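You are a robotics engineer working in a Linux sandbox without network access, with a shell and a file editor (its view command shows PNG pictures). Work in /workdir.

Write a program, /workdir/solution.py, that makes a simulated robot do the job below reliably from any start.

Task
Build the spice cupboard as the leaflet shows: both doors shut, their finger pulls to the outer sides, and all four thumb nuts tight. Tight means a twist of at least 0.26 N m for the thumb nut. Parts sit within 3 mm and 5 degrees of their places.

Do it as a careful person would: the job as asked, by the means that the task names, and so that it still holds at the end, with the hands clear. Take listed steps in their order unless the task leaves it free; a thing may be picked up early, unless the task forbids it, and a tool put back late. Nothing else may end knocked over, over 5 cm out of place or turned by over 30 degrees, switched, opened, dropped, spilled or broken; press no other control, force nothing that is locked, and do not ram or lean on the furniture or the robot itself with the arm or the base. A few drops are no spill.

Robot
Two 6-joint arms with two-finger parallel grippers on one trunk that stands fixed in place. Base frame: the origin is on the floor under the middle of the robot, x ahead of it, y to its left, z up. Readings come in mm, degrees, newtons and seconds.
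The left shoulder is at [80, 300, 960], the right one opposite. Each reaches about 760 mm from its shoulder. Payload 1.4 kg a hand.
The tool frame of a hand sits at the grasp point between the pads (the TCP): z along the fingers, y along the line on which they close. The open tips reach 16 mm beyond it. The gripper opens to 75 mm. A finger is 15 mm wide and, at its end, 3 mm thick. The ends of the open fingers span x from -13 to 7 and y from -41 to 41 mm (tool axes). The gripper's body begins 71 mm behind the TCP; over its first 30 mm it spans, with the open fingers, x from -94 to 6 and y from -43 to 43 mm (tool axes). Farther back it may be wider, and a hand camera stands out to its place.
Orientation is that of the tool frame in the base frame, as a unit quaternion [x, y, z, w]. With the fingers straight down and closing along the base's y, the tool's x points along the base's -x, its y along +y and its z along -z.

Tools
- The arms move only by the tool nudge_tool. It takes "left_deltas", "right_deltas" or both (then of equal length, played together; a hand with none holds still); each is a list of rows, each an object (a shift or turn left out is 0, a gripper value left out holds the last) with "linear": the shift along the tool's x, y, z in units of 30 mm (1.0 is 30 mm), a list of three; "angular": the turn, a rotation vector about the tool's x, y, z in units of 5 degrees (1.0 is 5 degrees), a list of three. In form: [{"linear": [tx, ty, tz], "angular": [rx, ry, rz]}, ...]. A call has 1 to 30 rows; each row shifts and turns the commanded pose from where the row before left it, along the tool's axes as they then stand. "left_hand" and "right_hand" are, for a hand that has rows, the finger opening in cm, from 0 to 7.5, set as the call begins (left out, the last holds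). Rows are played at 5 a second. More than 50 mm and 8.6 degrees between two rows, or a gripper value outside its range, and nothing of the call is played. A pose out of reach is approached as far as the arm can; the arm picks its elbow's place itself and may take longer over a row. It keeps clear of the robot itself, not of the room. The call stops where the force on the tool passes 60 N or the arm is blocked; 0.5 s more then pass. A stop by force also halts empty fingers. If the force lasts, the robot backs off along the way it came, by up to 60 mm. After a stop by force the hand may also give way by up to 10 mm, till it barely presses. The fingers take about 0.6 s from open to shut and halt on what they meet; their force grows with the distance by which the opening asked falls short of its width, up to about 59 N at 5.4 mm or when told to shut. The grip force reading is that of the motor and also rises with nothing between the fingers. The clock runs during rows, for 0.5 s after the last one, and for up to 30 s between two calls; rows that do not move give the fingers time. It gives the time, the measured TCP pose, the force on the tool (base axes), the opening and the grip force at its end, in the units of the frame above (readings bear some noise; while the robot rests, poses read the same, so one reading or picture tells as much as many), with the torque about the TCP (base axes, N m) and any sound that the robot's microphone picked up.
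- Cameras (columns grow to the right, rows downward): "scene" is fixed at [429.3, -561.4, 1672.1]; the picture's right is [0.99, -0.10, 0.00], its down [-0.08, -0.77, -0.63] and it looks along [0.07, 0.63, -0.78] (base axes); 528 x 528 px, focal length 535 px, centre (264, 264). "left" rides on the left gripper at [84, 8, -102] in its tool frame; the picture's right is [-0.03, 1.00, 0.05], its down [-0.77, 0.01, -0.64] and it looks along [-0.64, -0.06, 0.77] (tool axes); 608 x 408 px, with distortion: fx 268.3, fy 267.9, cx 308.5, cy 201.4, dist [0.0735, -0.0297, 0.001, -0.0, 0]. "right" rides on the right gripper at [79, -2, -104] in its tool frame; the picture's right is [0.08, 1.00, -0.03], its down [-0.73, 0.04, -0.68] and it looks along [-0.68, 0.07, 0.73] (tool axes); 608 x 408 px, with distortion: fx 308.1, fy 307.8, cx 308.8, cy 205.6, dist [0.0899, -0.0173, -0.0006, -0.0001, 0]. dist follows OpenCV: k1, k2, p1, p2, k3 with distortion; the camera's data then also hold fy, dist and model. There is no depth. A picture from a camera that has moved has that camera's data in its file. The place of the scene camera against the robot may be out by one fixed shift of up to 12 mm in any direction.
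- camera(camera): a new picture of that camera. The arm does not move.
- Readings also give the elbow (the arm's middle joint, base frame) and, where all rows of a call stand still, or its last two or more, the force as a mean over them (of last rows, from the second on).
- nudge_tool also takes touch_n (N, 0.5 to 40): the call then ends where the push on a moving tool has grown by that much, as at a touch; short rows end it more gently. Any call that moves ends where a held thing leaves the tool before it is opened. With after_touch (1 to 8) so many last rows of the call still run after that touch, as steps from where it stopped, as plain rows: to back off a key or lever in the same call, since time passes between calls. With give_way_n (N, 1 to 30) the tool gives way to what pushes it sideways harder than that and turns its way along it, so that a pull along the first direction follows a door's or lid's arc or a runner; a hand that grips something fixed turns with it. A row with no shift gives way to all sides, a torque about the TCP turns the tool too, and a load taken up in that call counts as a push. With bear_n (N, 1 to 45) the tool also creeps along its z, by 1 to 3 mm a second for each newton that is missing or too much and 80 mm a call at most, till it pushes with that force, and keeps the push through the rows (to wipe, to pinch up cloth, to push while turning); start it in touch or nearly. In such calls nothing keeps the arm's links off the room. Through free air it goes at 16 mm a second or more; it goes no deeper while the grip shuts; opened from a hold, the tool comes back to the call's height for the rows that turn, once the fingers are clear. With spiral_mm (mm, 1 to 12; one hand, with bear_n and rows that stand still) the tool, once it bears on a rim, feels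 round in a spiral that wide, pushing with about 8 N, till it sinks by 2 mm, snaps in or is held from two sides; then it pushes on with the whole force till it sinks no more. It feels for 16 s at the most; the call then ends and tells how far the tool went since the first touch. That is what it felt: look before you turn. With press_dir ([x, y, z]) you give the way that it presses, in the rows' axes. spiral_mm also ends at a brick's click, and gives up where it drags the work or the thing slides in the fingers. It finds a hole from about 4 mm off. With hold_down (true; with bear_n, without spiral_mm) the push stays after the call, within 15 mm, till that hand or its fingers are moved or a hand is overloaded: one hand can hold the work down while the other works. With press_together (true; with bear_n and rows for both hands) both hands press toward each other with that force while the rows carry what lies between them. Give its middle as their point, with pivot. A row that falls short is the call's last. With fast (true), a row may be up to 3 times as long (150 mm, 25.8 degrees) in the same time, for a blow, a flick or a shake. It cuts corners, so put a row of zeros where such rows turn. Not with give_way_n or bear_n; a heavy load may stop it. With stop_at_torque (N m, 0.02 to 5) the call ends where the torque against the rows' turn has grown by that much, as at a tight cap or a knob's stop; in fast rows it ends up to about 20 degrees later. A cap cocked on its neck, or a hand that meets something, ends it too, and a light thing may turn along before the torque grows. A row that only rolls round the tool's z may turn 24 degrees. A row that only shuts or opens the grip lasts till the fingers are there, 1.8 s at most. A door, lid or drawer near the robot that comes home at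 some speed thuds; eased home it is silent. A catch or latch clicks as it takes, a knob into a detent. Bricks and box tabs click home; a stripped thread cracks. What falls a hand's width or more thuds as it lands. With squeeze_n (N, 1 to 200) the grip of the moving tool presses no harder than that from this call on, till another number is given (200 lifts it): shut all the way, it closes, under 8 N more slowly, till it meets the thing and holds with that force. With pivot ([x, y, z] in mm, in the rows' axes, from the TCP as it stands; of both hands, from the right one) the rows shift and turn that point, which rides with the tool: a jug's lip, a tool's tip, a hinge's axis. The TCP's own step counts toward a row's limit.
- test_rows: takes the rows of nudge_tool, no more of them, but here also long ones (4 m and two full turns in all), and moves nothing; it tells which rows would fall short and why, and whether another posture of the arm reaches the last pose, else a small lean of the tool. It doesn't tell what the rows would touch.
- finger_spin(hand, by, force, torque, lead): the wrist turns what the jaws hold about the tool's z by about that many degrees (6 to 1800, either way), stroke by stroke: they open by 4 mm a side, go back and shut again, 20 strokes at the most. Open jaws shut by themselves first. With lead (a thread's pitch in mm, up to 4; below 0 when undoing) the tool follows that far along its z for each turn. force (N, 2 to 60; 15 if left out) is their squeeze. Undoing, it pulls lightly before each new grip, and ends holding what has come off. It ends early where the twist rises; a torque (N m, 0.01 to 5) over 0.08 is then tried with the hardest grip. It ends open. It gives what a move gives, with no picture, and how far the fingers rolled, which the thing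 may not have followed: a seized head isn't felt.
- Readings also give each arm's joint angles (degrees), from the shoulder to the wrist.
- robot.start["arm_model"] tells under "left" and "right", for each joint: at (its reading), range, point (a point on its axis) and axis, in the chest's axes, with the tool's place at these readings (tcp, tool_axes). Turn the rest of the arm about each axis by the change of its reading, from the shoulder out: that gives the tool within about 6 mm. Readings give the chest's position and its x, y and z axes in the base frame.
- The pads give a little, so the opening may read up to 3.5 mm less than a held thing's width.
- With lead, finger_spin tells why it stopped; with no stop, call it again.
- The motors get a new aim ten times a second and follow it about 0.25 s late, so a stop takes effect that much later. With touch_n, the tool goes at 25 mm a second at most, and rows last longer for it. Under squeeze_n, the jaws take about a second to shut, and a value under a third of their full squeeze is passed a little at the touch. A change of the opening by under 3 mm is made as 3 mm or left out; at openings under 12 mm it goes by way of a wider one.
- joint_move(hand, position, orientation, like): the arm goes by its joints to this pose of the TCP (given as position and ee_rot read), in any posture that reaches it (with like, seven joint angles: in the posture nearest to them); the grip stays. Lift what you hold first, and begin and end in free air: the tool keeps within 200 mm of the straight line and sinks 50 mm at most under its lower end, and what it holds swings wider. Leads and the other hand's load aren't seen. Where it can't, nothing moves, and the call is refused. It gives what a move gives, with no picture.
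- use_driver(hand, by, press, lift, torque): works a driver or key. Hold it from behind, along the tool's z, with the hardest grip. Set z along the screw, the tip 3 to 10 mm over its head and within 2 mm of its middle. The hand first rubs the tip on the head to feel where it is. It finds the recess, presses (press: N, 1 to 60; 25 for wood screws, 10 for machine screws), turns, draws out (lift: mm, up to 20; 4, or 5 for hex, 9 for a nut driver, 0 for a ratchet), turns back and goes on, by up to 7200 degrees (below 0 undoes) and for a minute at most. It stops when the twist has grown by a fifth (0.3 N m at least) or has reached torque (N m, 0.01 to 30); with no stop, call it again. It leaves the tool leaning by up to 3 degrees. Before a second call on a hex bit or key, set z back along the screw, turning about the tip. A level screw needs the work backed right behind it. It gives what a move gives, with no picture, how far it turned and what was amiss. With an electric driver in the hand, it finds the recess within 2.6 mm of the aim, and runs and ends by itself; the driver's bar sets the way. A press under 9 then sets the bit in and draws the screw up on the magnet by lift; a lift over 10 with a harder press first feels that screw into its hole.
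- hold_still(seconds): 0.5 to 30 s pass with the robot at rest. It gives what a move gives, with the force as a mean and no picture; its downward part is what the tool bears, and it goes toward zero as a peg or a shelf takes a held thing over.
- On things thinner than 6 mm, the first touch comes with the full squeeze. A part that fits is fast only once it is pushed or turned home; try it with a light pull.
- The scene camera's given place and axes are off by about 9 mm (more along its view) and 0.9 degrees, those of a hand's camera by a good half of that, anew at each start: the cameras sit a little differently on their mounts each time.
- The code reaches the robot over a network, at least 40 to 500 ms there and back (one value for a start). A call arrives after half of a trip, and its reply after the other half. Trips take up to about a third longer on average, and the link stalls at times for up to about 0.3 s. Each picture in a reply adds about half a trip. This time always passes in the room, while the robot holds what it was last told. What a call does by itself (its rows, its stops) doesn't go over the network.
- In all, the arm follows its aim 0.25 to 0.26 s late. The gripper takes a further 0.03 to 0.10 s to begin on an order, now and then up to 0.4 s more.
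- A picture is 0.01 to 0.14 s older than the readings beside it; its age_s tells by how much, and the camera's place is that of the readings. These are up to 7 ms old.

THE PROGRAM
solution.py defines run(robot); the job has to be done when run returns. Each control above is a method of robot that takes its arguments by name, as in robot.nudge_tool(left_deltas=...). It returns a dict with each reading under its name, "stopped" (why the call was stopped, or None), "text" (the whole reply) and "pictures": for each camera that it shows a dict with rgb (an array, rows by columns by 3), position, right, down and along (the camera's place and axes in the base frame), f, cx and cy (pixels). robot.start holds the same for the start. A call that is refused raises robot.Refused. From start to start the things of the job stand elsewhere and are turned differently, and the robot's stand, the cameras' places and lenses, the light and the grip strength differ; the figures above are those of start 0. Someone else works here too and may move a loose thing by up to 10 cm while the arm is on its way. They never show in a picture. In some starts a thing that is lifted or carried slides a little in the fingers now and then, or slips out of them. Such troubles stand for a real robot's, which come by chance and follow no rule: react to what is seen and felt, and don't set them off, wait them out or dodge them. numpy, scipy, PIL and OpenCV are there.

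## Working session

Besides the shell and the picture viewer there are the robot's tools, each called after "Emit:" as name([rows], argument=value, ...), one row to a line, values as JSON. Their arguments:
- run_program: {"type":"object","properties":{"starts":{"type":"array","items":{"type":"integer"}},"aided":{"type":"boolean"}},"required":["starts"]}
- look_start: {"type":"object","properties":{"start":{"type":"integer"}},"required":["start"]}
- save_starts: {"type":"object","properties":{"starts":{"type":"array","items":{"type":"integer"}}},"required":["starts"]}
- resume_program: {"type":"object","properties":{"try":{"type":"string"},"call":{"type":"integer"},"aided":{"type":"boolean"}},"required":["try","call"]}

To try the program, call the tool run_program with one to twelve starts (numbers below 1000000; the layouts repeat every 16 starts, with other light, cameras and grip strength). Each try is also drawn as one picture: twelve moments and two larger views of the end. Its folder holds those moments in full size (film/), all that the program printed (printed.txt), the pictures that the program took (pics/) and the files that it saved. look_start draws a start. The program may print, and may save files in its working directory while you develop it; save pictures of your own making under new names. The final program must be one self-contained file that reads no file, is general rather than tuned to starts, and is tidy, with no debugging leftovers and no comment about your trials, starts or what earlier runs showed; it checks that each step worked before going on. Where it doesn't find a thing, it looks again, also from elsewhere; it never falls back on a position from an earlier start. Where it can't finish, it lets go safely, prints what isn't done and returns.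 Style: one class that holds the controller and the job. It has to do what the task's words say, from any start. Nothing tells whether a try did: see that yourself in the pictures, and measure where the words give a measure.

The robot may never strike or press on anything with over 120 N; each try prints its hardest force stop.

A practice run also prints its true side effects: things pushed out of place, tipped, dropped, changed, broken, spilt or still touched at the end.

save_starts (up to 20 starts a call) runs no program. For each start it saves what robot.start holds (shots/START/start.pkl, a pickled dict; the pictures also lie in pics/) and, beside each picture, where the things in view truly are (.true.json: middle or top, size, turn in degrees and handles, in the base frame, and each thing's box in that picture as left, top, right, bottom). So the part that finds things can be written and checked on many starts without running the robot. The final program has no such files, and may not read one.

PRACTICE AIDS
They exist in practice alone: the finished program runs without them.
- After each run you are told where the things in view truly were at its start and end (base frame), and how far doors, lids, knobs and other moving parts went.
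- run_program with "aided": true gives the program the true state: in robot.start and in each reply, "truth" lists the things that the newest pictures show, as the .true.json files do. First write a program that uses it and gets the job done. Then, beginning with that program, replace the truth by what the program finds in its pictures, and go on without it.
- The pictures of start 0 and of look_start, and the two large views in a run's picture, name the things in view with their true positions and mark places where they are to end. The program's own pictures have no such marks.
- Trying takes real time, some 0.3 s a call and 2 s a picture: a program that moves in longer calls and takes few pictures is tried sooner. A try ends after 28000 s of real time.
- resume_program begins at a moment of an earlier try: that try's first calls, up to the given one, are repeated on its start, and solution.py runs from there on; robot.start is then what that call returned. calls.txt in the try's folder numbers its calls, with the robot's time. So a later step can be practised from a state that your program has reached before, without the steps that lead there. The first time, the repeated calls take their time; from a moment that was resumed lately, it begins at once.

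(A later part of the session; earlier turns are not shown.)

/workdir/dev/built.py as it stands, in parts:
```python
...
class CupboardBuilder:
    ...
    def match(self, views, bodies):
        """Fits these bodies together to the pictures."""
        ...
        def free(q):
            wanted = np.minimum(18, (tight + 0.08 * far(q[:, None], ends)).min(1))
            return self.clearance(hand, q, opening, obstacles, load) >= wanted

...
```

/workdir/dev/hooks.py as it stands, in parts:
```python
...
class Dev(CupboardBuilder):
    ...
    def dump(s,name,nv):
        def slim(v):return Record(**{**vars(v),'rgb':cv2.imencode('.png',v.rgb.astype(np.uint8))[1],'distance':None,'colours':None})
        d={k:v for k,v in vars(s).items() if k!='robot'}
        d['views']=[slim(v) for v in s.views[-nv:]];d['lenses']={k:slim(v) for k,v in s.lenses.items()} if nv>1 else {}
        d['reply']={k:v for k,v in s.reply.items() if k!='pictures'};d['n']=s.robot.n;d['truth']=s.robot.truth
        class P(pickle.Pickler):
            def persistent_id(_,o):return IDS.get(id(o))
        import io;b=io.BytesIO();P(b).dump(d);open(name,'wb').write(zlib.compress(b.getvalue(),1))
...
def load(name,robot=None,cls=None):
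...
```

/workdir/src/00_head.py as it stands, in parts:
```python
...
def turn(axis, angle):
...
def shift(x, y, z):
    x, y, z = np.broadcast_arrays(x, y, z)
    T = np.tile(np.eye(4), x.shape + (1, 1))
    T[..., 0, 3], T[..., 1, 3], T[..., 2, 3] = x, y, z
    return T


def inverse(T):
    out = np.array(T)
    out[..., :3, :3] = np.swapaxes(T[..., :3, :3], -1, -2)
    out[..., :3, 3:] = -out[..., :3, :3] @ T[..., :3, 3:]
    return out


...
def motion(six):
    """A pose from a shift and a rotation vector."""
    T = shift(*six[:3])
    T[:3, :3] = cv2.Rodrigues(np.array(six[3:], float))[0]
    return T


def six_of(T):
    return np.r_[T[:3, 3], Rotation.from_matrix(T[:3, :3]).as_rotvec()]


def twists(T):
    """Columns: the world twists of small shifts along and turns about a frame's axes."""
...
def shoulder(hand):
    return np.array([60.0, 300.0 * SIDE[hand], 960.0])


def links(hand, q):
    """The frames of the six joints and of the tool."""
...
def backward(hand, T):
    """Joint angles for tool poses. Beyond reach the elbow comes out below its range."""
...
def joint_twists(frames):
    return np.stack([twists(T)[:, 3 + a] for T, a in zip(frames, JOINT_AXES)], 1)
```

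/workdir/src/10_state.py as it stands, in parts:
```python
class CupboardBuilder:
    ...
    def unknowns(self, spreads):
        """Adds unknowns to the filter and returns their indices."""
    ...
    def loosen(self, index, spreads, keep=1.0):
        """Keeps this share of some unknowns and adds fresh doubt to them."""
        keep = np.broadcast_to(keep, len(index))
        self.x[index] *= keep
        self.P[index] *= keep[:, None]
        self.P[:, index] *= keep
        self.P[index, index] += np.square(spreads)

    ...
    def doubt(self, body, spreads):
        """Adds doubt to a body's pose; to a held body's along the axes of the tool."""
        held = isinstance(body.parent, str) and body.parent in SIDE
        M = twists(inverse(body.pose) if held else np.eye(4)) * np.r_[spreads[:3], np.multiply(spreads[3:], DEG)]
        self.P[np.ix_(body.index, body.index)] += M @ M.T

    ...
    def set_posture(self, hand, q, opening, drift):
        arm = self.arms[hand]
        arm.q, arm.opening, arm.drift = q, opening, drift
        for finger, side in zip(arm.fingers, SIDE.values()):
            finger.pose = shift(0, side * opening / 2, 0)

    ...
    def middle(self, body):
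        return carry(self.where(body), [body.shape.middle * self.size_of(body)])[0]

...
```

```bash
cd /workdir && cat dev/hooks.py dev/off.py dev/ed.py dev/fake.py sv.py lg.sh t28.py t29.py; ls runs
```

```text
"""dev harness: logging, checkpoints, snapshots"""
import sys;sys.path.insert(0,'/workdir/dev')
from off import *
import traceback,zlib
class Link:
    def __init__(s,robot,n=0):s.r,s.n,s.start,s.Refused=robot,n,robot.start,robot.Refused;s.truth=None
    def __getattr__(s,name):
        def call(**k):
            s.n+=1;r=getattr(s.r,name)(**k)
            if r.get('truth'):s.truth=r['truth']
            if name!='camera':
                ex=[l for l in r['text'].split('\n') if l and not l.startswith(('left_','right_','time_s','chest','left joints','right joints','truth'))]
                if ex or r['stopped']:print('  !',s.n,r['stopped'],ex)
            return r
        return call
class Dev(CupboardBuilder):
    def say(s,*a):print('[%d %.0fs cpu%.0f]'%(s.robot.n,s.reply['time_s'],time.process_time()),*a)
    def accept(s,fit):
        g=super().accept(fit);s.__dict__.setdefault('fits',[]).append('%.2f/%d%s'%(fit.quality,fit.extent,'' if g else 'X'));return g
    def look(s,camera,focus=None):
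        s.fits=[];g=super().look(camera,focus);s.say('look',camera,focus.kind if focus else '',*s.fits)
        s.dump(f's{s.robot.n:04d}.pkl',1);return g
    def note(s,k,a,b,T):s.say('locate',k,'%.2f/%.2f'%(a,b),T[:3,3].round())
    def report(s,hand,part,place):
        s.say('REPORT',part.kind,six_of(inverse(s.where(s.base)@s.sized(place))@s.where(part))/[1,1,1,DEG,DEG,DEG],'F',s.reply[hand+'_ft_force'],'open',s.arms[hand].opening)
    def settle(s,hand,goal,what=None,points=((0,0,10),),within=.6,tries=5):
        s.trace=[];s.aim=(goal,what or hand,points);m=super().settle(hand,goal,what,points,within,tries);s.say('settle',*s.trace,'-> %.2f'%m);s.aim=None;return m
    def glide(s,*a,**k):
        if getattr(s,'aim',None):g,w,p=s.aim;s.trace.append((carry(s.where(w),p)-carry(g,p)).mean(0).round(1))
        return super().glide(*a,**k)
    def watch(s,hand,part,points):
        def sd():T=s.offset_terms(part,points);return np.sqrt(np.diag(T@s.P@T.T))[:3]
        def at():return carry(inverse(s.where(s.base))@s.where(part),points)
        a,p=sd(),at();g=super().watch(hand,part,points);s.say('watch',a,sd(),'moved',*(at()-p)[:2]);return g
    def dump(s,name,nv):
        def slim(v):return Record(**{**vars(v),'rgb':cv2.imencode('.png',v.rgb.astype(np.uint8))[1],'distance':None,'colours':None})
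        d={k:v for k,v in vars(s).items() if k!='robot'}
        d['views']=[slim(v) for v in s.views[-nv:]];d['lenses']={k:slim(v) for k,v in s.lenses.items()} if nv>1 else {}
        d['reply']={k:v for k,v in s.reply.items() if k!='pictures'};d['n']=s.robot.n;d['truth']=s.robot.truth
        class P(pickle.Pickler):
            def persistent_id(_,o):return IDS.get(id(o))
        import io;b=io.BytesIO();P(b).dump(d);open(name,'wb').write(zlib.compress(b.getvalue(),1))
    def checkpoint(s,tag,nv=2):s.dump(f'c{s.robot.n:04d}.pkl',nv);s.say('CHECKPOINT',tag)
    def truth(s,name):
        return [(t['centre'],t['yaw'],t['tilt']) for t in s.robot.truth or [] if KIND.get(t['name'],t['name'])==name]
IDS={id(v):k for k,v in SHAPES.items()}
def load(name,robot=None,cls=None):
    import io
    class U(pickle.Unpickler):
        def persistent_load(_,k):return SHAPES[k]
    d=U(io.BytesIO(zlib.decompress(open(name,'rb').read()))).load()
    c=object.__new__(cls or Dev);vars(c).update(d);c.robot=Link(robot or Record(start=None,Refused=KeyError),d['n']);c.robot.truth=vars(c).pop('truth')
    def fat(v):
        G=v.given;w=c.prepare(v.camera,dict(rgb=cv2.imdecode(v.rgb,1),f=v.focal[0],fy=v.focal[1],cx=v.centre[0]+.5,cy=v.centre[1]+.5,dist=v.lens,position=G[:3,3],right=G[:3,0],down=G[:3,1],along=G[:3,2]));w.arms=v.arms;return w
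    c.views=[fat(v) for v in c.views];c.lenses={k:fat(v) for k,v in c.lenses.items()}
    return c
def harness(robot,job,*resume):
    out=sys.stdout;sys.stdout=open('log.txt','w',buffering=1)
    if robot.start['time_s']>1:
        cs=[load(glob.glob('/workdir/runs/'+r.replace('_','_start').replace(':','*/c')+'.pkl')[0],robot) for r in resume]
        d=[abs(c.reply['time_s']-robot.start['time_s'])+sum(np.abs(np.subtract(c.reply[h+'_position'],robot.start[h+'_position'])).sum() for h in SIDE) for c in cs]
        c=cs[np.argmin(d)];del cs;print('RESUME',resume[np.argmin(d)],min(d));c.read(robot.start)
    else:c=Dev(Link(robot))
    try:job(c)
    except Exception:traceback.print_exc(file=sys.stdout);c.checkpoint('crash')
    c.say('END');sys.stdout=out
import os;os.environ.setdefault('OPENBLAS_NUM_THREADS','1')
import glob,pickle,time,sys,types
import numpy as np,cv2
cv2.setNumThreads(1)
np.set_printoptions(precision=2,suppress=True,linewidth=200)
_s=''.join(open(f).read() for f in sorted(glob.glob('/workdir/src/*.py')))
if not os.path.exists('/workdir/dev/built.py') or open('/workdir/dev/built.py').read()!=_s:
    open(f'/workdir/dev/built{os.getpid()}','w').write(_s);os.replace(f'/workdir/dev/built{os.getpid()}','/workdir/dev/built.py')
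sys.path.insert(0,'/workdir/dev');sys.dont_write_bytecode=True
import built
from built import *
KIND={'short plank':'short plank','long plank':'long plank','double track':'track','notched shelf':'shelf','cabinet top':'top','sliding door':'door','corner post':'post','hanging rail':'rail','thumb nut':'nut'}
def draw(c,view,bodies=None,z=2,crop=None,gamma=1):
    im=cv2.resize(255*(view.rgb/255)**gamma,None,fx=z,fy=z,interpolation=cv2.INTER_CUBIC).clip(0,255).astype(np.uint8)
    sh=c.visible(view,bodies or c.bodies) if bodies!=[] else None
    if sh:
        e=c.outline(view,sh);off=c.measure(view,e,.8)[0]
        for p,s,o in zip(e.pixels,e.span,off):
            a,b=[tuple(int(v) for v in ((p+k*s*.45+.5)*z-.5)*16) for k in(-1,1)]
            cv2.line(im,a,b,(0,255,0) if abs(o)<.8 else (255,0,0),1,cv2.LINE_AA,4)
    if view.camera!='scene':im=np.ascontiguousarray(im[::-1,::-1])
    if crop:x,y,w=crop;im=im[int(max(0,y-w//2)*z):int((y+w//2)*z),int(max(0,x-w//2)*z):int((x+w//2)*z)]
    return im
def save(ims,name='/workdir/v/a.png',nc=2):
    h=max(i.shape[0] for i in ims);w=max(i.shape[1] for i in ims);nc=min(nc,len(ims))
    W=np.zeros((h*((len(ims)+nc-1)//nc),w*nc,3),np.uint8)
    for k,i in enumerate(ims):W[k//nc*h:k//nc*h+i.shape[0],k%nc*w:k%nc*w+i.shape[1]]=i
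    cv2.imwrite(name,W[...,::-1])
def survey(n):
    run=glob.glob(f'/workdir/runs/00[89]_start{48+n}')[0]
    return pickle.load(open(run+'/start.pkl','rb')),[pickle.load(open(f,'rb')) for f in sorted(glob.glob(f'{run}/p0*.pkl'))]
import glob
def sub(a,b,count=1):
    hits=[(p,open(p).read()) for p in sorted(glob.glob('/workdir/src/*.py'))]
    n=sum(s.count(a) for p,s in hits)
    assert n==count,(n,a)
    for p,s in hits:
        if a in s:open(p,'w').write(s.replace(a,b))
def put(name,text):
    """replace a method (text may be empty)"""
    import re
    for p in sorted(glob.glob('/workdir/src/*.py')):
        s=open(p).read();m=re.search(r'(    @\w+\n)?    def %s\(.*?(?=\n    def |\n    @|\n    # ---|\n\ndef |\Z)'%name,s,re.S)
        if m:
            open(p,'w').write(s[:m.start()]+(text.strip('\n')+'\n'+s[m.end():] if text else s[m.end()+1:]));return
    raise KeyError(name)
"""kinematic stand-in for the robot, to catch slips in the code before a run"""
from hooks import *
class Fake:
    Refused=KeyError
    def __init__(s,st,c=None):
        s.start=st;s.t=0;s.T={};s.g={}
        for h in SIDE:
            T=shift(*st[h+'_position']);T[:3,:3]=Rotation.from_quat(st[h+'_ee_rot']).as_matrix();s.T[h]=T;s.g[h]=st[h+'_opening']
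    def camera(s,camera):return {'pictures':s.start['pictures']}
    def nudge_tool(s,**k):
        r={'text':'','stopped':None}
        for h,sd in SIDE.items():
            for row in k.get(h+'_deltas',[]):s.T[h]=s.T[h]@motion(np.r_[np.array(row['linear'])*30,np.array(row['angular'])*5*DEG]);s.t+=.2
            s.g[h]=k.get(h+'_hand',s.g[h]/10)*10;q=backward(h,s.T[h])/DEG
            r.update({h+'_joint angles':[-sd*q[0],q[1],0,q[2],q[3],90+sd*q[4],sd*q[5]],h+'_position':s.T[h][:3,3].copy(),h+'_opening':s.g[h],h+'_ft_force':[0,0,0]})
        s.t+=.5;r['time_s']=s.t;return r
"""sv.py RUN id[:x:y:w] ... : overlays of snapshots"""
import sys;sys.path.insert(0,'dev')
from hooks import *
ims=[];run=None;raw=False
for a in sys.argv[1:]:
    if a=='raw':raw=not raw;continue
    if '_' in a:run=a.replace('_','_start') if 'start' not in a else a;continue
    n,*crop=map(int,a.split(':'));c=load(glob.glob(f'runs/{run}*/s{n:04d}.pkl')[0]);v=c.views[-1]
    im=np.ascontiguousarray(draw(c,v,[] if raw else c.bodies+c.racks+(c.arms[v.camera].fingers if v.camera in SIDE else []),z=480/crop[2] if crop else 1,crop=crop,gamma=.8))
    cv2.putText(im,f'{run} {n} {v.camera}',(4,14),0,.45,(255,255,0));ims.append(im)
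save(ims,nc=3 if len(ims)!=4 else 2)
for d in runs/$1_start*; do echo "$d: $(grep look $d/log.txt | head -20 | tail -17 | awk '{print $NF}' | tr '\n' ' ')"; grep locate $d/log.txt | sed 's/.*locate //; s/full //; s/ \[.*//' | tr '\n' ';'; tail -1 $d/log.txt; grep -E '^  !|Error' $d/log.txt | cut -c1-200; done
import sys;sys.path.insert(0,'dev')
from hooks import *
run=sys.argv[1]
S=sorted(glob.glob(f'runs/{run}/s*.pkl'))
c=load(f'runs/{run}/c0039.pkl');c.say=lambda *a:0
c.bodies=[b for b in c.bodies if b.kind not in('track','top','nut')]
for f in S[2:]:
    d=load(f);v=d.views[-1]
    if v.camera=='scene':continue
    x,P=c.x.copy(),c.P.copy()
    for h,p in v.arms.items():c.set_posture(h,*p)
    a=c.arms[v.camera];T0=c.camera_frame(v)[0];H=c.where(v.camera)
    c.loosen(a.mount,[3,3,3,.015,.015,.015])
    fit=max([c.match([v],c.bodies) for _ in range(3)],key=lambda f:f.quality)
    if fit.extent>300:
        c.x=fit.x;T1=c.camera_frame(v)[0];D=T1@inverse(T0)
        print(f[-8:-4],v.camera[0],(a.q/DEG).round(),'%.2f/%d'%(fit.quality,fit.extent),'dcam',T1[:3,3]-T0[:3,3],six_of(D)[3:]/DEG,'tool',six_of(inverse(H)@D@H)/[1,1,1,DEG,DEG,DEG])
    c.x,c.P=x,P
for h,a in c.arms.items():print(h,c.x[a.offset]/DEG,'sag',c.x[a.sag]/DEG,'play',c.x[a.play]/DEG,'stand',c.x[a.stand]/[1,1,1,DEG,DEG,DEG],'mount',c.x[a.mount]/[1,1,1,DEG,DEG,DEG])
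print(c.scale,c.x[c.level]/[1,1,1,DEG,DEG,DEG],[t['size'] for t in c.robot.truth if 'long' in t['name']])
import sys;sys.path.insert(0,'dev')
from hooks import *
tr={}
for f in sorted(glob.glob('runs/016_start56/s00[0-3]*.pkl')):
    for t in load(f).robot.truth or []:tr[(t['name'],round(t['centre'][0]/15),round(t['centre'][1]/15))]=t
for f in('runs/016_start56/c0039.pkl','v/w8.pkl'):
    c=load(f);print(f)
    for b in c.bodies:
        m=c.middle(b);d=[m-t['centre'] for t in tr.values() if KIND.get(t['name'])==b.kind]
        if d:print(b.kind[:7],m.round(),min(d,key=np.linalg.norm).round(1),end='; ')
    print()
    for h,a in c.arms.items():print(h,c.x[a.offset]/DEG,'sag',c.x[a.sag]/DEG,'play',c.x[a.play]/DEG,'stand',c.x[a.stand]/[1,1,1,DEG,DEG,DEG],'mount',c.x[a.mount]/[1,1,1,DEG,DEG,DEG])
for n in range(16):
    c=load(f'v/w{n}.pkl');print(n,*[f"{c.x[a.offset]/DEG} {c.x[a.stand][:3].round(1)}" for a in c.arms.values()])
for n in(20,22,52,56,58):
    r=load(f'runs/016_start56/s{n:04d}.pkl').reply;print({k:v for k,v in r.items() if 'chest' in k})
002_start6
003_start6
004_start14
004_start21
004_start30
004_start5
005_start6
006_start4
007_start22
007_start38
007_start6
008_start48
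008_start49
008_start50
008_start51
008_start52
008_start53
008_start54
008_start55
009_start56
009_start57
009_start58
009_start59
009_start60
009_start61
009_start62
009_start63
010_start48
010_start49
010_start50
010_start51
010_start52
010_start53
010_start54
010_start55
011_start48
011_start49
011_start53
011_start57
012_start61
012_start62
013_start48
013_start62
014_start62
015_start62
016_start51
016_start54
016_start56
016_start60
016_start61
016_start62
```

```bash
cd /workdir && grep -l "yaw" t*.py dev/*.py; cat solution.py; python3 - <<'E'
import sys;sys.path.insert(0,'dev')
from hooks import *
c=load('runs/016_start56/c0039.pkl')
for t in c.robot.truth:print({k:v for k,v in t.items() if k!='box'})
print(c.reply.keys())
print(c.reply['text'][:1500])
E
ls runs/016_start56 | head -100 | tr '\n' ' '
```

```text
t11.py
t13.py
t14.py
t3.py
dev/built.py
dev/hooks.py
dev/kin.py
import sys;sys.path.insert(0,'/workdir/dev')
from hooks import *
import resource
def get(c,kind):
    b=[b for b in c.bodies if b.kind==kind]
    if kind=='track':
        for x in b:c.bodies.remove(x)
        c.look('scene');t=c.truth('track')
        if not t:c.look_over('left',np.array([650,350,730.]));t=c.truth('track')
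        (p,yaw,_),=t
        for _ in range(2):c.look_over('left',np.array(p),250)
        b=[c.take_in('track',c.fixed(c.views[-2:]),[(.5,shift(p[0]+dx,p[1],0)@turn(2,(yaw+90)*DEG)) for dx in(-10,0,10)],(8,8,.7,.3,.3,2))]
    return b
def leaflet(c):
    L=[r for r in c.racks if r.kind=='leaflet']
    if not L:return
    for hand,y,z in(('left',90,190),('left',90,70),('right',-90,70),('right',-90,190)):
        t=carry(c.where(L[0]),[(0,y,z)])[0];q,e=c.viewpoints(hand,t,190,(45,75))
        if len(q):c.travel(hand,q[np.argmin(np.linalg.norm(e-carry(c.where(L[0]),[(-160,y,z)]),axis=1))],AJAR);c.look(hand);c.say('LEAFLET')
        if (hand,z) in(('left',70),('right',190)):c.park(hand)
def only_pick(c,hand,part):
    g=c.grasps(part);cost,sl=c.picks(hand,part,g,g.cost>=0);k=(cost+g.cost).argmin();c.say('PICK',part.kind,cost[k],k,sl[k]/DEG)
    p=Record(hand=hand,part=part,grasps=g,k=k,slant=sl[k])
    if cost[k]<np.inf:c.pick(p);return p
def show(c,hand,part,n=3):
    c.doubt(part,(2,2,3,8,4,2))
    T=shift(380,60*SIDE[hand],1060)@turn(2,-40*DEG*SIDE[hand])@turn(1,-35*DEG)@turn(2,c.joints(hand)[5].clip(-1.5,1.5))@FINGERS_DOWN
    c.travel(hand,c.reach(hand,T)[0]);c.look(hand,part)
    for s in((60,90),(95,115),(110,140),(110,140))[:n]:
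        q,e=c.viewpoints(OTHER[hand],c.where(hand)[:3,3],260,s)
        if len(q):c.travel(OTHER[hand],q[0],AJAR);c.look(OTHER[hand],part);c.say('SHOW',c.x[part.index]/[1,1,1,DEG,DEG,DEG],c.reply[hand+'_ft_force'],c.arms[hand].opening)
def nut(c):
    kind,place=STEPS[-2];p=c.plan(get(c,'nut'),place);hand,part=p.hand,p.part;c.say(hand,p.k,p.cost);c.pick(p)
    entry=(ROD_TOP-place[2,3])*c.scale;pts=[(0,0,0)]
    pose=lambda h:c.raised(part,place,h);tool=lambda h:pose(h)@inverse(c.where(part))@c.where(hand)
    c.make_way(hand,[tool(entry+20),tool(0)]);c.travel(hand,c.within_reach(hand,tool(entry+20)))
    spin=np.linspace(-3.1,3.1,63);place=place@turn(2,spin[np.argmin(np.abs(c.reach(hand,pose(entry)@turn(2,spin)@inverse(c.where(part))@c.where(hand))[0][:,5]-1.2))])
    c.settle(hand,pose(entry+12),part,pts,2,2);c.watch(OTHER[hand],part,pts);c.watch(OTHER[hand],part,pts);c.checkpoint('over')
    def rep(t):c.look(OTHER[hand],part);c.say('NUT',t,six_of(inverse(pose(entry))@c.where(part))[:3],c.reply[hand+'_ft_force'],c.reply[hand+'_ft_torque'],c.arms[hand].opening,[t for t in c.truth('nut') if t[0][2]>800])
    c.settle(hand,pose(entry+3),part,pts,.5,4);rep('above');c.settle(hand,pose(entry+3),part,pts,.5,4)
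    c.glide(hand,[tool(entry-7)],stride=2.5,shake=True);rep('down')
    c.park(OTHER[hand]);q,e=c.viewpoints(OTHER[hand],c.middle(part),380,(60,90));c.travel(OTHER[hand],q[np.argmax(np.linalg.norm(e-c.middle(part),axis=1))],AJAR)
    G=inverse(c.where(part))@c.where(hand)
    for i in range(5):
        h=(inverse(pose(0))@c.where(part))[2,3]
        c.glide(hand,[pose(h-4)@turn(2,-a)@G for a in np.linspace(0,2.4,20)]);rep('turned')
        if i==0:c.glide(hand,[shift(0,0,8)@c.where(hand)],stride=3);rep('pulled');c.glide(hand,[pose(h-4)@turn(2,-2.4)@G],stride=3);rep('back')
        h=(inverse(pose(0))@c.where(part))[2,3]
        c.glide(hand,[pose(h)@turn(2,-2.4)@G],opening=38,rest=2);c.glide(hand,[pose(h)@turn(2,-a)@G for a in np.linspace(2.4,0,20)]);c.grip(hand,0,rest=3);c.doubt(part,(1,.1,2,0,0,0));rep('regrip')
    for lead in(1,2):
        r=c.robot.finger_spin(hand=hand,by=1080,force=20,torque=.35,lead=lead);c.read(r);c.doubt(part,(1,1,3,0,0,0));rep('spin')
def drag(c):
    part,=get(c,'track');hand='left'
    for y,push,d in((60,12,(-35,0)),(60,22,(-20,60))):
        spot=c.middle(part)+(0,0,6)+y*c.where(part)[:3,1]*np.sign(c.where(part)[1,1])
        Ts=np.array([shift(*spot)@turn(2,np.arctan2(spot[1]-300,spot[0]-60))@turn(1,-t*DEG)@turn(2,r)@FINGERS_DOWN@shift(0,0,-16) for t in range(30,72,2) for r in(1.57,-1.57)])
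        q,room=c.reach(hand,Ts);k=np.argmax(np.minimum(room,0));T=Ts[k];c.say('DRAG',30+k//2*2,room[k]/DEG)
        c.travel(hand,c.within_reach(hand,shift(0,0,45)@T),0);c.look(hand,part);c.settle(hand,shift(0,0,10)@T,tries=2);c.look(hand,part);c.say(c.truth('track'))
        c.glide(hand,[shift(0,0,-push)@T],stride=4);c.say(c.where(hand)[:3,3]-T[:3,3],c.reply['left_ft_force']);c.look(hand)
        q=c.reach(hand,np.array([shift(d[0]*s,d[1]*s,-push)@T for s in np.linspace(0,1,14)]))[0];c.drive(hand,q);c.say(c.where(hand)[:3,3]-T[:3,3],c.reply['left_ft_force'])
        c.glide(hand,[shift(0,0,45)@c.where(hand)]);c.doubt(part,(20,20,0,0,0,10));c.look(hand,part);c.say(c.truth('track'))
def lean(c,kind,hand='left'):
    part,=get(c,kind)
    if only_pick(c,hand,part):show(c,hand,part,4 if kind=='top' else 2)
def job(c):
    n=int(os.getcwd().split('start')[-1])%16
    c.survey();c.checkpoint('survey',24);c.say('MEM',resource.getrusage(0).ru_maxrss/1e3)
    if n!=14:leaflet(c)
    {14:nut,13:lambda c:lean(c,'top','right'),3:drag,8:lambda c:lean(c,'track'),6:lambda c:lean(c,'rail'),12:lambda c:lean(c,'top','right')}[n](c)
def run(robot):harness(robot,job)
{'name': 'double track', 'centre': [647.0, 297.0, 732.0], 'size': [212.0, 16.0, 11.0], 'yaw': -92.0, 'tilt': 0, 'foot_top_z': [726.0, 737.0]}
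{'name': 'short plank', 'centre': [416.0, 301.0, 761.0], 'size': [80.0, 9.0, 58.0], 'yaw': 173.0, 'tilt': 0, 'foot_top_z': [732.0, 790.0]}
{'name': 'short plank', 'centre': [421.0, 261.0, 761.0], 'size': [80.0, 9.0, 58.0], 'yaw': 173.0, 'tilt': 0, 'foot_top_z': [732.0, 790.0]}
{'name': 'short plank', 'centre': [417.0, 222.0, 761.0], 'size': [80.0, 9.0, 58.0], 'yaw': 173.0, 'tilt': 0, 'foot_top_z': [732.0, 790.0]}
{'name': 'notched shelf', 'centre': [385.0, 7.0, 738.0], 'size': [235.0, 87.0, 24.0], 'yaw': -93.0, 'tilt': 0, 'foot_top_z': [726.0, 751.0]}
{'name': 'short plank', 'centre': [412.0, 183.0, 761.0], 'size': [80.0, 9.0, 58.0], 'yaw': 173.0, 'tilt': 0, 'foot_top_z': [732.0, 790.0]}
{'name': 'long plank', 'centre': [523.0, 290.0, 761.0], 'size': [212.0, 9.0, 58.0], 'yaw': 86.0, 'tilt': 0, 'foot_top_z': [732.0, 790.0]}
{'name': 'long plank', 'centre': [564.0, 287.0, 761.0], 'size': [212.0, 9.0, 58.0], 'yaw': 86.0, 'tilt': 0, 'foot_top_z': [732.0, 790.0]}
{'name': 'cabinet top', 'centre': [662.0, -408.0, 751.0], 'size': [260.0, 128.0, 31.0], 'yaw': 63.0, 'tilt': 6, 'foot_top_z': [720.0, 782.0]}
{'name': 'sliding door', 'centre': [435.0, 382.0, 793.0], 'size': [111.0, 4.0, 123.0], 'yaw': -7.0, 'tilt': 3, 'foot_top_z': [732.0, 854.0]}
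{'name': 'sliding door', 'centre': [430.0, 343.0, 793.0], 'size': [111.0, 4.0, 123.0], 'yaw': -7.0, 'tilt': 3, 'foot_top_z': [732.0, 854.0]}
{'name': 'corner post', 'centre': [362.0, -187.0, 797.0], 'size': [23.0, 23.0, 129.0], 'yaw': 91.0, 'tilt': 0, 'foot_top_z': [732.0, 861.0]}
{'name': 'hanging rail', 'centre': [697.0, 215.0, 739.0], 'size': [252.0, 25.0, 26.0], 'yaw': -111.0, 'tilt': 0, 'foot_top_z': [726.0, 753.0]}
{'name': 'corner post', 'centre': [363.0, -241.0, 797.0], 'size': [23.0, 23.0, 129.0], 'yaw': 91.0, 'tilt': 0, 'foot_top_z': [732.0, 861.0]}
{'name': 'corner post', 'centre': [364.0, -296.0, 797.0], 'size': [23.0, 23.0, 129.0], 'yaw': 91.0, 'tilt': 0, 'foot_top_z': [732.0, 861.0]}
{'name': 'corner post', 'centre': [364.0, -350.0, 797.0], 'size': [23.0, 23.0, 129.0], 'yaw': 91.0, 'tilt': 0, 'foot_top_z': [732.0, 861.0]}
dict_keys(['stopped', 'text', 'time_s', 'left_position', 'left_ee_rot', 'left_ft_force', 'left_ft_torque', 'left_opening', 'left_finger_force', 'left_joint angles', 'left_elbow', 'right_position', 'right_ee_rot', 'right_ft_force', 'right_ft_torque', 'right_opening', 'right_finger_force', 'right_joint angles', 'right_elbow', "right joints allow a turn about the tool's z of", 'chest position', 'chest axes', 'truth'])
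time_s: 57.3
left_position: [231.2, 412.7, 1034.9]
left_ee_rot: [-0.264, 0.948, 0.051, 0.171]
left_ft_force: [0.0, 0.0, 0.7]
left_ft_torque: [-0.01, -0.01, 0.01]
left_opening: 6.5
left_finger_force: 0.0
left_joint angles: [-33.1, -22.2, 0.0, 109.6, 72.1, 89.7, -1.9]
left_elbow: [-7.1, 256.1, 1204.0]
right_position: [224.0, -402.8, 1030.2]
right_ee_rot: [0.274, 0.953, -0.039, 0.12]
right_ft_force: [1.5, -0.9, 2.5]
right_ft_torque: [-0.06, 0.0, 0.04]
right_opening: 5.7
right_finger_force: 0.1
right_joint angles: [-31.6, -19.4, 0.0, 108.3, 76.7, 90.6, 0.4]
right_elbow: [2.0, -264.0, 1208.9]
right joints allow a turn about the tool's z of: [130.0, -130.0]
chest position: [0.1, 0.0, 959.9]
chest axes: [[1.0, 0.0, 0.0], [0.0, 1.0, 0.0], [0.0, 0.0, 1.0]]
c0039.pkl calls.txt film film.png log.txt pics printed.txt s0001.pkl s0003.pkl s0006.pkl s0008.pkl s0010.pkl s0012.pkl s0014.pkl s0016.pkl s0018.pkl s0020.pkl s0022.pkl s0025.pkl s0027.pkl s0029.pkl s0031.pkl s0033.pkl s0035.pkl s0037.pkl s0039.pkl s0041.pkl s0043.pkl s0046.pkl s0048.pkl s0050.pkl s0052.pkl s0054.pkl s0056.pkl s0058.pkl s0064.pkl s0072.pkl s0074.pkl s0076.pkl s0078.pkl solution.py 
```

```bash
cd /workdir && python3 t29.py 2>&1 | tail -24 | cut -c1-260; python3 - <<'E'
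import pickle
s=pickle.load(open('/workdir/runs/009_start56/start.pkl','rb'))
print(s.keys());print(s['arm_model'])
E
```

```text
short p [404. 186. 757.] [-8.1  3.5 -3.8]; short p [408. 226. 758.] [-9.   3.8 -3.5]; short p [412. 265. 758.] [-8.7  4.3 -3.2]; short p [407. 306. 758.] [-9.5  4.6 -2.7]; door [421. 347. 791.] [-8.8  4.1 -2.2]; door [425. 387. 791.] [-9.6  4.5 -1.8]; long pl 
left [ 0.19  0.59 -0.37  5.37 -0.08 -0.49] sag [0.   0.41 0.02 0.27 0.01 0.  ] play [ 0.02  0.    0.    0.05  0.07 -0.03] stand [11.66  1.3  -4.2   0.23 -0.4   0.  ] mount [ 0.4   0.63 -0.73 -0.06 -0.04  0.21]
right [-0.05  0.24  1.24 -2.06  1.7   2.72] sag [0.   0.57 0.2  0.05 0.02 0.  ] play [-0.    0.    0.    0.01  0.02 -0.  ] stand [-7.46 -3.9   6.05  0.02 -0.    0.  ] mount [ 4.26  3.33 -1.62  0.35 -0.23  0.12]
0 [ 0.02  0.27  0.08  0.19 -2.11  0.56] [4.8 0.1 0. ] [-0.03  0.25 -0.11 -0.46 -1.58 -2.22] [-5.3 -3.9  0. ]
1 [-0.75  0.08 -0.02 -1.28  0.9   1.47] [-3.9 -0.8 -0.1] [ 0.06 -0.14  0.61  1.4  -2.1   0.57] [ 5.   0.5 -0.2]
2 [-0.1  -0.06 -0.27 -0.79  0.05 -2.31] [ 1.9 -1.2 -1.8] [-0.05  0.33  0.23 -2.16 -0.37  0.15] [-3.3  0.4  0.8]
3 [ 0.53  0.3   0.04 -2.28 -0.97 -0.51] [-0.7  0.9  0.4] [-0.44  0.22  0.29 -3.02  1.54  0.61] [-1.9  0.1  2.1]
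4 [-0.09 -0.16 -0.54 -2.49 -0.1   1.75] [-6.6  3.5 -0.4] [-0.4   0.18  0.43 -1.4   1.39 -0.19] [ 3.1 -1.8  1. ]
5 [-0.12 -0.48 -0.15  2.12  1.69  0.85] [ 0.9 -0.  -1.6] [-0.23  0.37  0.42  1.57  1.81  0.1 ] [2.7 0.3 1. ]
6 [ 0.08 -0.07 -0.02 -2.32 -0.16 -1.1 ] [-0.4 -0.9 -0.7] [-0.06  0.37  0.44 -2.43  0.07  0.59] [-0.1 -0.5  2.3]
7 [-0.53  0.08 -0.46 -1.32  1.2  -2.16] [-9.7 -1.  -0.1] [-0.51 -0.05 -0.01  1.83  0.97  2.03] [3.6 2.9 0.3]
8 [ 0.19  0.59 -0.37  5.37 -0.08 -0.49] [11.7  1.3 -4.2] [-0.05  0.24  1.24 -2.06  1.7   2.72] [-7.5 -3.9  6.1]
9 [ 0.55 -0.24  0.05  1.63 -3.36 -2.99] [ 5.8  2.4 -2.8] [-0.34  0.27  1.07 -1.36  0.88 -1.66] [-3.8 -4.2  3.3]
10 [ 0.14  0.1  -0.04  2.43 -1.23 -2.18] [ 8.9 -0.2 -3.1] [ 0.25  0.83  0.48 -1.64 -1.02  2.35] [-7.3  0.5  2.6]
11 [ 0.2  -0.31  0.27  0.33  0.2   2.42] [ 7.   2.9 -0.9] [-0.31  0.43  0.01 -3.7   1.01 -4.07] [-6.9 -0.3  2.4]
12 [-0.3   0.52 -0.57 -2.16 -1.03 -0.8 ] [-4.   2.9 -1.5] [-0.31  0.62  0.84 -0.31 -0.65 -1.73] [ 5.  -0.7  2.1]
13 [-0.46  0.14  0.28 -2.55  1.47  0.51] [-4.6  0.5  1.1] [-0.24  0.3   0.06  0.64  0.1  -0.76] [ 6.   1.8 -0.3]
14 [ 0.16 -0.01 -0.63 -1.49 -4.39  2.54] [-0.9  5.4 -1.7] [-0.9   0.31  0.23 -0.34  0.21  3.23] [-2.   0.   1.3]
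15 [-0.2  -0.08  0.24  0.6   0.33  2.67] [-6.9  1.3  1.6] [-0.03  0.3   0.02  4.54 -0.1  -0.08] [ 5.4 -0.5 -0.7]
{'chest position': [0.1, 0.0, 959.9], 'chest axes': [[1.0, 0.0, 0.0], [0.0, 1.0, 0.0], [0.0, 0.0, 1.0]]}
{'chest position': [0.1, 0.0, 959.9], 'chest axes': [[1.0, -0.0001, 0.0], [0.0001, 1.0, 0.0], [0.0, 0.0, 1.0]]}
{'chest position': [0.1, 0.0, 959.9], 'chest axes': [[1.0, 0.0, 0.0], [0.0, 1.0, 0.0], [0.0, 0.0, 1.0]]}
{'chest position': [0.1, 0.0, 959.9], 'chest axes': [[1.0, 0.0, 0.0], [0.0, 1.0, 0.0], [0.0, 0.0, 1.0]]}
{'chest position': [0.1, 0.0, 959.9], 'chest axes': [[1.0, 0.0, 0.0], [0.0, 1.0, 0.0], [0.0, 0.0, 1.0]]}
dict_keys(['stopped', 'text', 'time_s', 'left_position', 'left_ee_rot', 'left_ft_force', 'left_ft_torque', 'left_opening', 'left_finger_force', 'left_joint angles', 'left_elbow', 'right_position', 'right_ee_rot', 'right_ft_force', 'right_ft_torque', 'right_opening', 'right_finger_force', 'right_joint angles', 'right_elbow', 'chest position', 'chest axes', 'truth', 'pictures', 'arm_model'])
{'left': {'at': [34.55, 21.53, 0.0, 84.13, 73.1, 89.57, 34.31], 'range': [[-148.0, 173.0], [-88.0, 118.0], [0.0, 0.0], [2.0, 175.0], [-88.0, 88.0], [2.0, 178.0], [-118.0, 118.0]], 'point': [[60.0, 300.0, -40.9], [76.5, 288.6, 0.0], [76.5, 288.6, 0.0], [156.2, 233.7, 245.6], [363.9, 90.7, 237.2], [397.7, 67.4, 164.1], [365.7, 89.2, 128.0]], 'axis': [[0.0, 0.0, -1.0], [0.5671, 0.8236, 0.0], [0.0, 0.0, 0.0], [0.5671, 0.8236, 0.0], [0.5671, 0.8236, 0.0], [0.8234, -0.567, 0.0217], [-0.0136, 0.0185, 0.9997]], 'slides': [False, False, False, False, False, False, False], 'tcp': [323.5, 86.9, -3.6], 'tool_axes': [[-0.9999, 0.0042, -0.0137], [0.0044, 0.9998, -0.0184], [0.0136, -0.0185, -0.9997]]}, 'right': {'at': [17.53, 15.74, 0.0, 92.73, 71.68, 89.69, 17.55], 'range':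 [[-148.0, 173.0], [-88.0, 118.0], [0.0, 0.0], [2.0, 175.0], [-88.0, 88.0], [2.0, 178.0], [-118.0, 118.0]], 'point': [[60.0, -300.0, -40.9], [79.1, -294.0, 0.0], [79.1, -294.0, 0.0], [147.3, -272.4, 254.1], [387.1, -196.7, 233.4], [424.6, -184.8, 159.3], [386.7, -196.6, 124.1]], 'axis': [[0.0, 0.0, 1.0], [-0.3012, 0.9535, 0.0], [0.0, 0.0, 0.0], [-0.3012, 0.9535, 0.0], [-0.3012, 0.9535, 0.0], [-0.9535, -0.3012, 0.0024], [-0.0039, 0.0044, -1.0]], 'slides': [False, False, False, False, False, False, False], 'tcp': [342.2, -196.0, -6.7], 'tool_axes': [[-1.0, 0.0004, 0.0039], [0.0004, 1.0, 0.0044], [-0.0039, 0.0044, -1.0]]}}
```

```bash
cd /workdir && cat > t30.py <<'E'
"""free-camera bundle adjustment -> v/ba_RUN.pkl"""
import sys;sys.path.insert(0,'dev')
from hooks import *
class B(Dev):
    def camera_frame(s,v):
        if not hasattr(v,'free'):return super().camera_frame(v)
        T=v.free@motion(s.x[s.own]);J=np.zeros((6,len(s.x)));J[:,s.own]=twists(T);return T,J
for run in sys.argv[1:]:
    S=sorted(glob.glob(f'runs/{run}/s*.pkl'));cp=sorted(glob.glob(f'runs/{run}/c*.pkl'))[0]
    c=load(cp,cls=B);c.say=lambda *a:0;c.views=[]
    c.bodies=[b for b in c.bodies if b.kind not in('track','top','nut','rail')]
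    c.own=c.unknowns(np.zeros(6));V=[]
    for f in S:
        v=load(f).views[-1]
        if v.camera=='scene':continue
        if V and V[-1].camera==v.camera and np.abs(V[-1].arms[v.camera][0]-v.arms[v.camera][0]).max()<2*DEG:continue
        if len(V)>=30:break
        v.free=c.camera_frame(v)[0];V.append(v)
    for it in range(4):
        c.P[:]=0
        for g in c.glare.values():c.loosen(g,[.1])
        for b in c.bodies:
            if b is not c.base:c.doubt(b,(3,3,1,.5,.5,1) if it<2 else (1.5,1.5,1,.5,.5,.7))
        for v in sorted(V,key=lambda v:np.linalg.norm((v.free@[0,0,300,1])[:3]-c.middle(c.base))):
            for h,p in v.arms.items():c.set_posture(h,*p)
            c.loosen(c.own,np.array([6,6,6,.02,.02,.02])*(1 if it<2 else .6),keep=0.0)
            fit=max([c.match([v],c.bodies) for _ in range(2)],key=lambda f:f.quality);v.q,v.e=fit.quality,fit.extent
            if fit.quality>.6 and fit.extent>400:
                c.x,c.P=fit.x,fit.P;v.free=v.free@motion(c.x[c.own]);e=fit.outlines[0];H=e.H[:,c.own];v.info=H.T@(H*e.weight[:,None])
            else:v.info=None
    print(run,' '.join('%.2f'%v.q for v in V))
    pickle.dump(dict(scale=c.scale,cam={h:a.camera for h,a in c.arms.items()},views=[dict(h=v.camera,q=v.arms[v.camera][0],drift=v.arms[v.camera][2],given=v.given,T=v.free,info=v.info,quality=v.q) for v in V if v.info is not None]),open(f'v/ba_{run}.pkl','wb'))
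E
ls runs/01[0-3]*/c0*.pkl; (python3 t30.py 016_start56 016_start54 016_start51 > v/o1.txt 2>&1 &) ; time python3 t30.py 016_start60 016_start61 016_start62; sleep 5; cat v/o1.txt
```

```text
runs/010_start48/c0019.pkl
runs/010_start49/c0039.pkl
runs/010_start50/c0039.pkl
runs/010_start51/c0039.pkl
runs/010_start52/c0039.pkl
runs/010_start53/c0039.pkl
runs/010_start54/c0039.pkl
runs/010_start55/c0039.pkl
runs/011_start48/c0039.pkl
runs/011_start49/c0039.pkl
runs/011_start53/c0039.pkl
runs/011_start57/c0039.pkl
runs/012_start61/c0039.pkl
runs/012_start61/c0062.pkl
runs/012_start61/c0095.pkl
runs/012_start61/c0119.pkl
runs/012_start61/c0152.pkl
runs/012_start61/c0170.pkl
runs/012_start61/c0186.pkl
runs/012_start61/c0207.pkl
runs/012_start61/c0240.pkl
runs/012_start61/c0263.pkl
runs/012_start61/c0296.pkl
runs/012_start62/c0039.pkl
runs/012_start62/c0065.pkl
runs/012_start62/c0084.pkl
runs/012_start62/c0107.pkl
runs/012_start62/c0140.pkl
runs/012_start62/c0167.pkl
runs/012_start62/c0176.pkl
runs/012_start62/c0197.pkl
runs/012_start62/c0228.pkl
runs/012_start62/c0253.pkl
runs/012_start62/c0286.pkl
016_start60 0.90 0.94 0.88 0.90 0.90 0.92 0.90 0.98 0.92 0.89 0.85 0.83 0.89 0.85 0.92 0.92 0.78 0.88 0.00 0.00 0.00 0.00 0.00 0.00 0.76 0.89 0.00 0.81 0.00
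016_start61 0.90 0.79 0.90 0.89 0.95 0.86 0.86 0.94 0.96 0.90 0.93 0.81 0.84 0.85 0.77 0.63 0.79 0.78 0.00 0.00 0.82 0.00 0.85
016_start62 0.91 0.97 0.86 0.95 0.91 0.93 0.90 0.94 0.98 0.95 0.92 0.89 0.88 0.94 0.90 0.88 0.75 0.73 0.72 0.70 0.75 0.65 0.93 0.98 0.89
016_start56 0.83 0.87 0.84 0.80 0.81 0.82 0.83 0.91 0.92 0.94 0.90 0.87 0.88 0.91 0.92 0.78 0.88 0.84 0.00 0.00 0.00 0.00 0.82 0.90 0.81 0.43 0.00 0.21 0.84 0.94
016_start54 0.91 0.91 0.92 0.91 0.92 0.91 0.92 0.94 0.93 0.96 0.92 0.78 0.88 0.90 0.90 0.87 0.82 0.89 0.00 1.00 0.85 0.83 1.00 1.00 0.00 0.00 0.83 0.91 0.99
016_start51 0.89 0.86 0.88 0.90 0.91 0.89 0.86 0.93 0.93 0.91 0.82 0.81 0.88 0.87 0.88 0.82 0.80 0.84 0.00 1.00 0.00 0.00 0.00 0.00 0.00 0.00 0.00 0.00 0.00 0.00
real	0m44.150s
user	0m42.842s
sys	0m0.929s
```

```bash
cd /workdir && cat > t31.py <<'E'
import sys;sys.path.insert(0,'dev')
from hooks import *
from scipy.optimize import least_squares
OFF=lambda h:(shoulder(h),(20,0,0),(0,0,UPPER_ARM),(0,0,FOREARM),(0,0,-WRIST),(0,0,0));Z=(0,0,-ELBOW_BEND,ELBOW_BEND-np.pi,0,0)
def fk(h,q,d):
    T=np.eye(4)
    for j in range(6):T=T@shift(*(np.array(OFF(h)[j])+d[j]))@turn(JOINT_AXES[j],q[...,j]+Z[j])
    return T@shift(*(np.array([-CRANK,0,-HAND])+d[6]))@FINGERS_DOWN
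def fitrun(D,dsd,verbose=False,gain=0):
    sd=np.r_[np.array([.6,.6,.6,2.5,2.5,2.5])*DEG,.8*SAG+1e-6,[3.5,3.5,7],[.4*DEG]*3,[.3*DEG,.3*DEG,1e-6],np.ravel(dsd)+1e-4,np.full(6,gain+1e-6)]
    n=len(sd);G={}
    for h in SIDE:
        V=[v for v in D['views'] if v['h']==h];q=np.array([backward(h,v['given']@inverse(D['cam'][h])) for v in V]);fr=links(h,q)
        w=(fr[-1]@[-CRANK,0,-105,1])[:,:3];lever=np.array([(np.cross(UP,w-fr[j][:,:3,3])*fr[j][:,:3,JOINT_AXES[j]]).sum(1) for j in range(6)]).T
        W=[]
        for k,v in enumerate(V):
            J=joint_twists(inverse(v['T'])@fr[:,k]);C=np.linalg.inv(v['info']+1e-6*np.eye(6))*2+J@np.diag(WOBBLE**2)@J.T+np.diag([.2,.2,.2,0,0,0])**2;W.append(np.linalg.inv(np.linalg.cholesky(C)))
        G[h]=(q,lever/[1,500,400,150,100,50],np.clip(lever/5-[v['drift'] for v in V],-1,1),np.array([v['T'] for v in V]),np.array(W))
    def res(z,raw=False):
        out=[];R=[]
        for i,h in enumerate(SIDE):
            p=z[i*n:i*n+n]*sd;q,sag,play,T,W=G[h];f=shift(*shoulder(h))
            M=shift(500,0,730)@motion(z[-6:]*[20,20,20,.02,.02,.02])@shift(-500,0,-730)@f@motion(np.r_[0,0,0,p[18:21]])@inverse(f)@fk(h,q+p[:6]+sag*(SAG+p[6:12])+play*PLAY+p[42:]*(q-q.mean(0)),p[21:42].reshape(7,3))@D['cam'][h]@motion(p[12:18])
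            e=np.array([six_of(x) for x in inverse(T)@M]);out.append((W@e[...,None]).ravel());R.append(e)
        return R if raw else np.r_[np.concatenate(out),z]
    z=np.zeros(2*n+6)
    for _ in range(2):
        r=res(z);J=np.array([(res(z+1e-3*e)-r)/1e-3 for e in np.eye(len(z))]).T;z-=np.linalg.lstsq(J,r,rcond=None)[0]
    r=res(z)
    if verbose:
        for i,h in enumerate(SIDE):
            p=z[i*n:i*n+n]*sd;print(' ',h[0],p[:6]/DEG,'sag',(SAG+p[6:12])/DEG,'mount',p[12:15].round(1),'tilt',p[18:20]/DEG,'d',*[d.round(1) for d,s in zip(p[21:42].reshape(7,3),dsd) if np.max(s)>0],p[42:]*100 if gain else '')
    e=np.concatenate(res(z,True));return r@r,r@r+np.linalg.slogdet(J.T@J)[1],np.sqrt((e[:,:3]**2).sum(1).mean())
def dd(**k):
    d=np.zeros((7,3))
    for a,s in k.items():d[int(a[1])]=s
    return d
DS={f[5:-4]:pickle.load(open(f,'rb')) for f in sorted(glob.glob('v/ba_*.pkl'))}
if __name__=='__main__':
    print([(k,6*len(d['views'])) for k,d in DS.items()])
    for k in[dict(d0=6)]+[{'d0':1,f'd{j}':8} for j in range(1,7)]+[{f'd{j}':5 for j in range(7)}]:
        print(k,*['%d/%d/%.1f'%fitrun(D,dd(**k)) for D in DS.values()])
E
time python3 t31.py
```

```text
[('016_start51', 108), ('016_start54', 138), ('016_start56', 138), ('016_start60', 120), ('016_start61', 120), ('016_start62', 150)]
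{'d0': 6} 50/233/0.7 637/833/3.8 904/1096/4.9 71/258/1.5 183/368/1.7 253/456/2.7
{'d0': 1, 'd1': 8} 45/240/0.6 605/813/3.8 677/880/3.7 75/273/1.5 189/385/1.7 255/472/2.6
{'d0': 1, 'd2': 8} 45/242/0.7 588/800/3.9 597/804/3.7 68/267/1.4 181/380/1.7 253/474/2.6
{'d0': 1, 'd3': 8} 47/243/0.7 604/814/3.8 741/948/4.1 74/274/1.5 176/374/1.6 255/475/2.6
{'d0': 1, 'd4': 8} 45/244/0.7 551/764/3.9 742/950/4.1 68/271/1.5 153/353/1.7 251/474/2.6
{'d0': 1, 'd5': 8} 45/241/0.7 572/781/3.8 831/1038/4.5 71/272/1.5 160/358/1.4 262/482/2.7
{'d0': 1, 'd6': 8} 45/231/0.7 636/833/3.8 928/1122/4.9 76/264/1.5 199/386/1.7 271/476/2.7
{'d0': 5, 'd1': 5, 'd2': 5, 'd3': 5, 'd4': 5, 'd5': 5, 'd6': 5} 35/265/0.5 479/730/3.7 509/755/3.4 55/291/1.4 88/322/1.5 228/491/2.6
real	0m13.625s
user	0m13.303s
sys	0m0.051s
```

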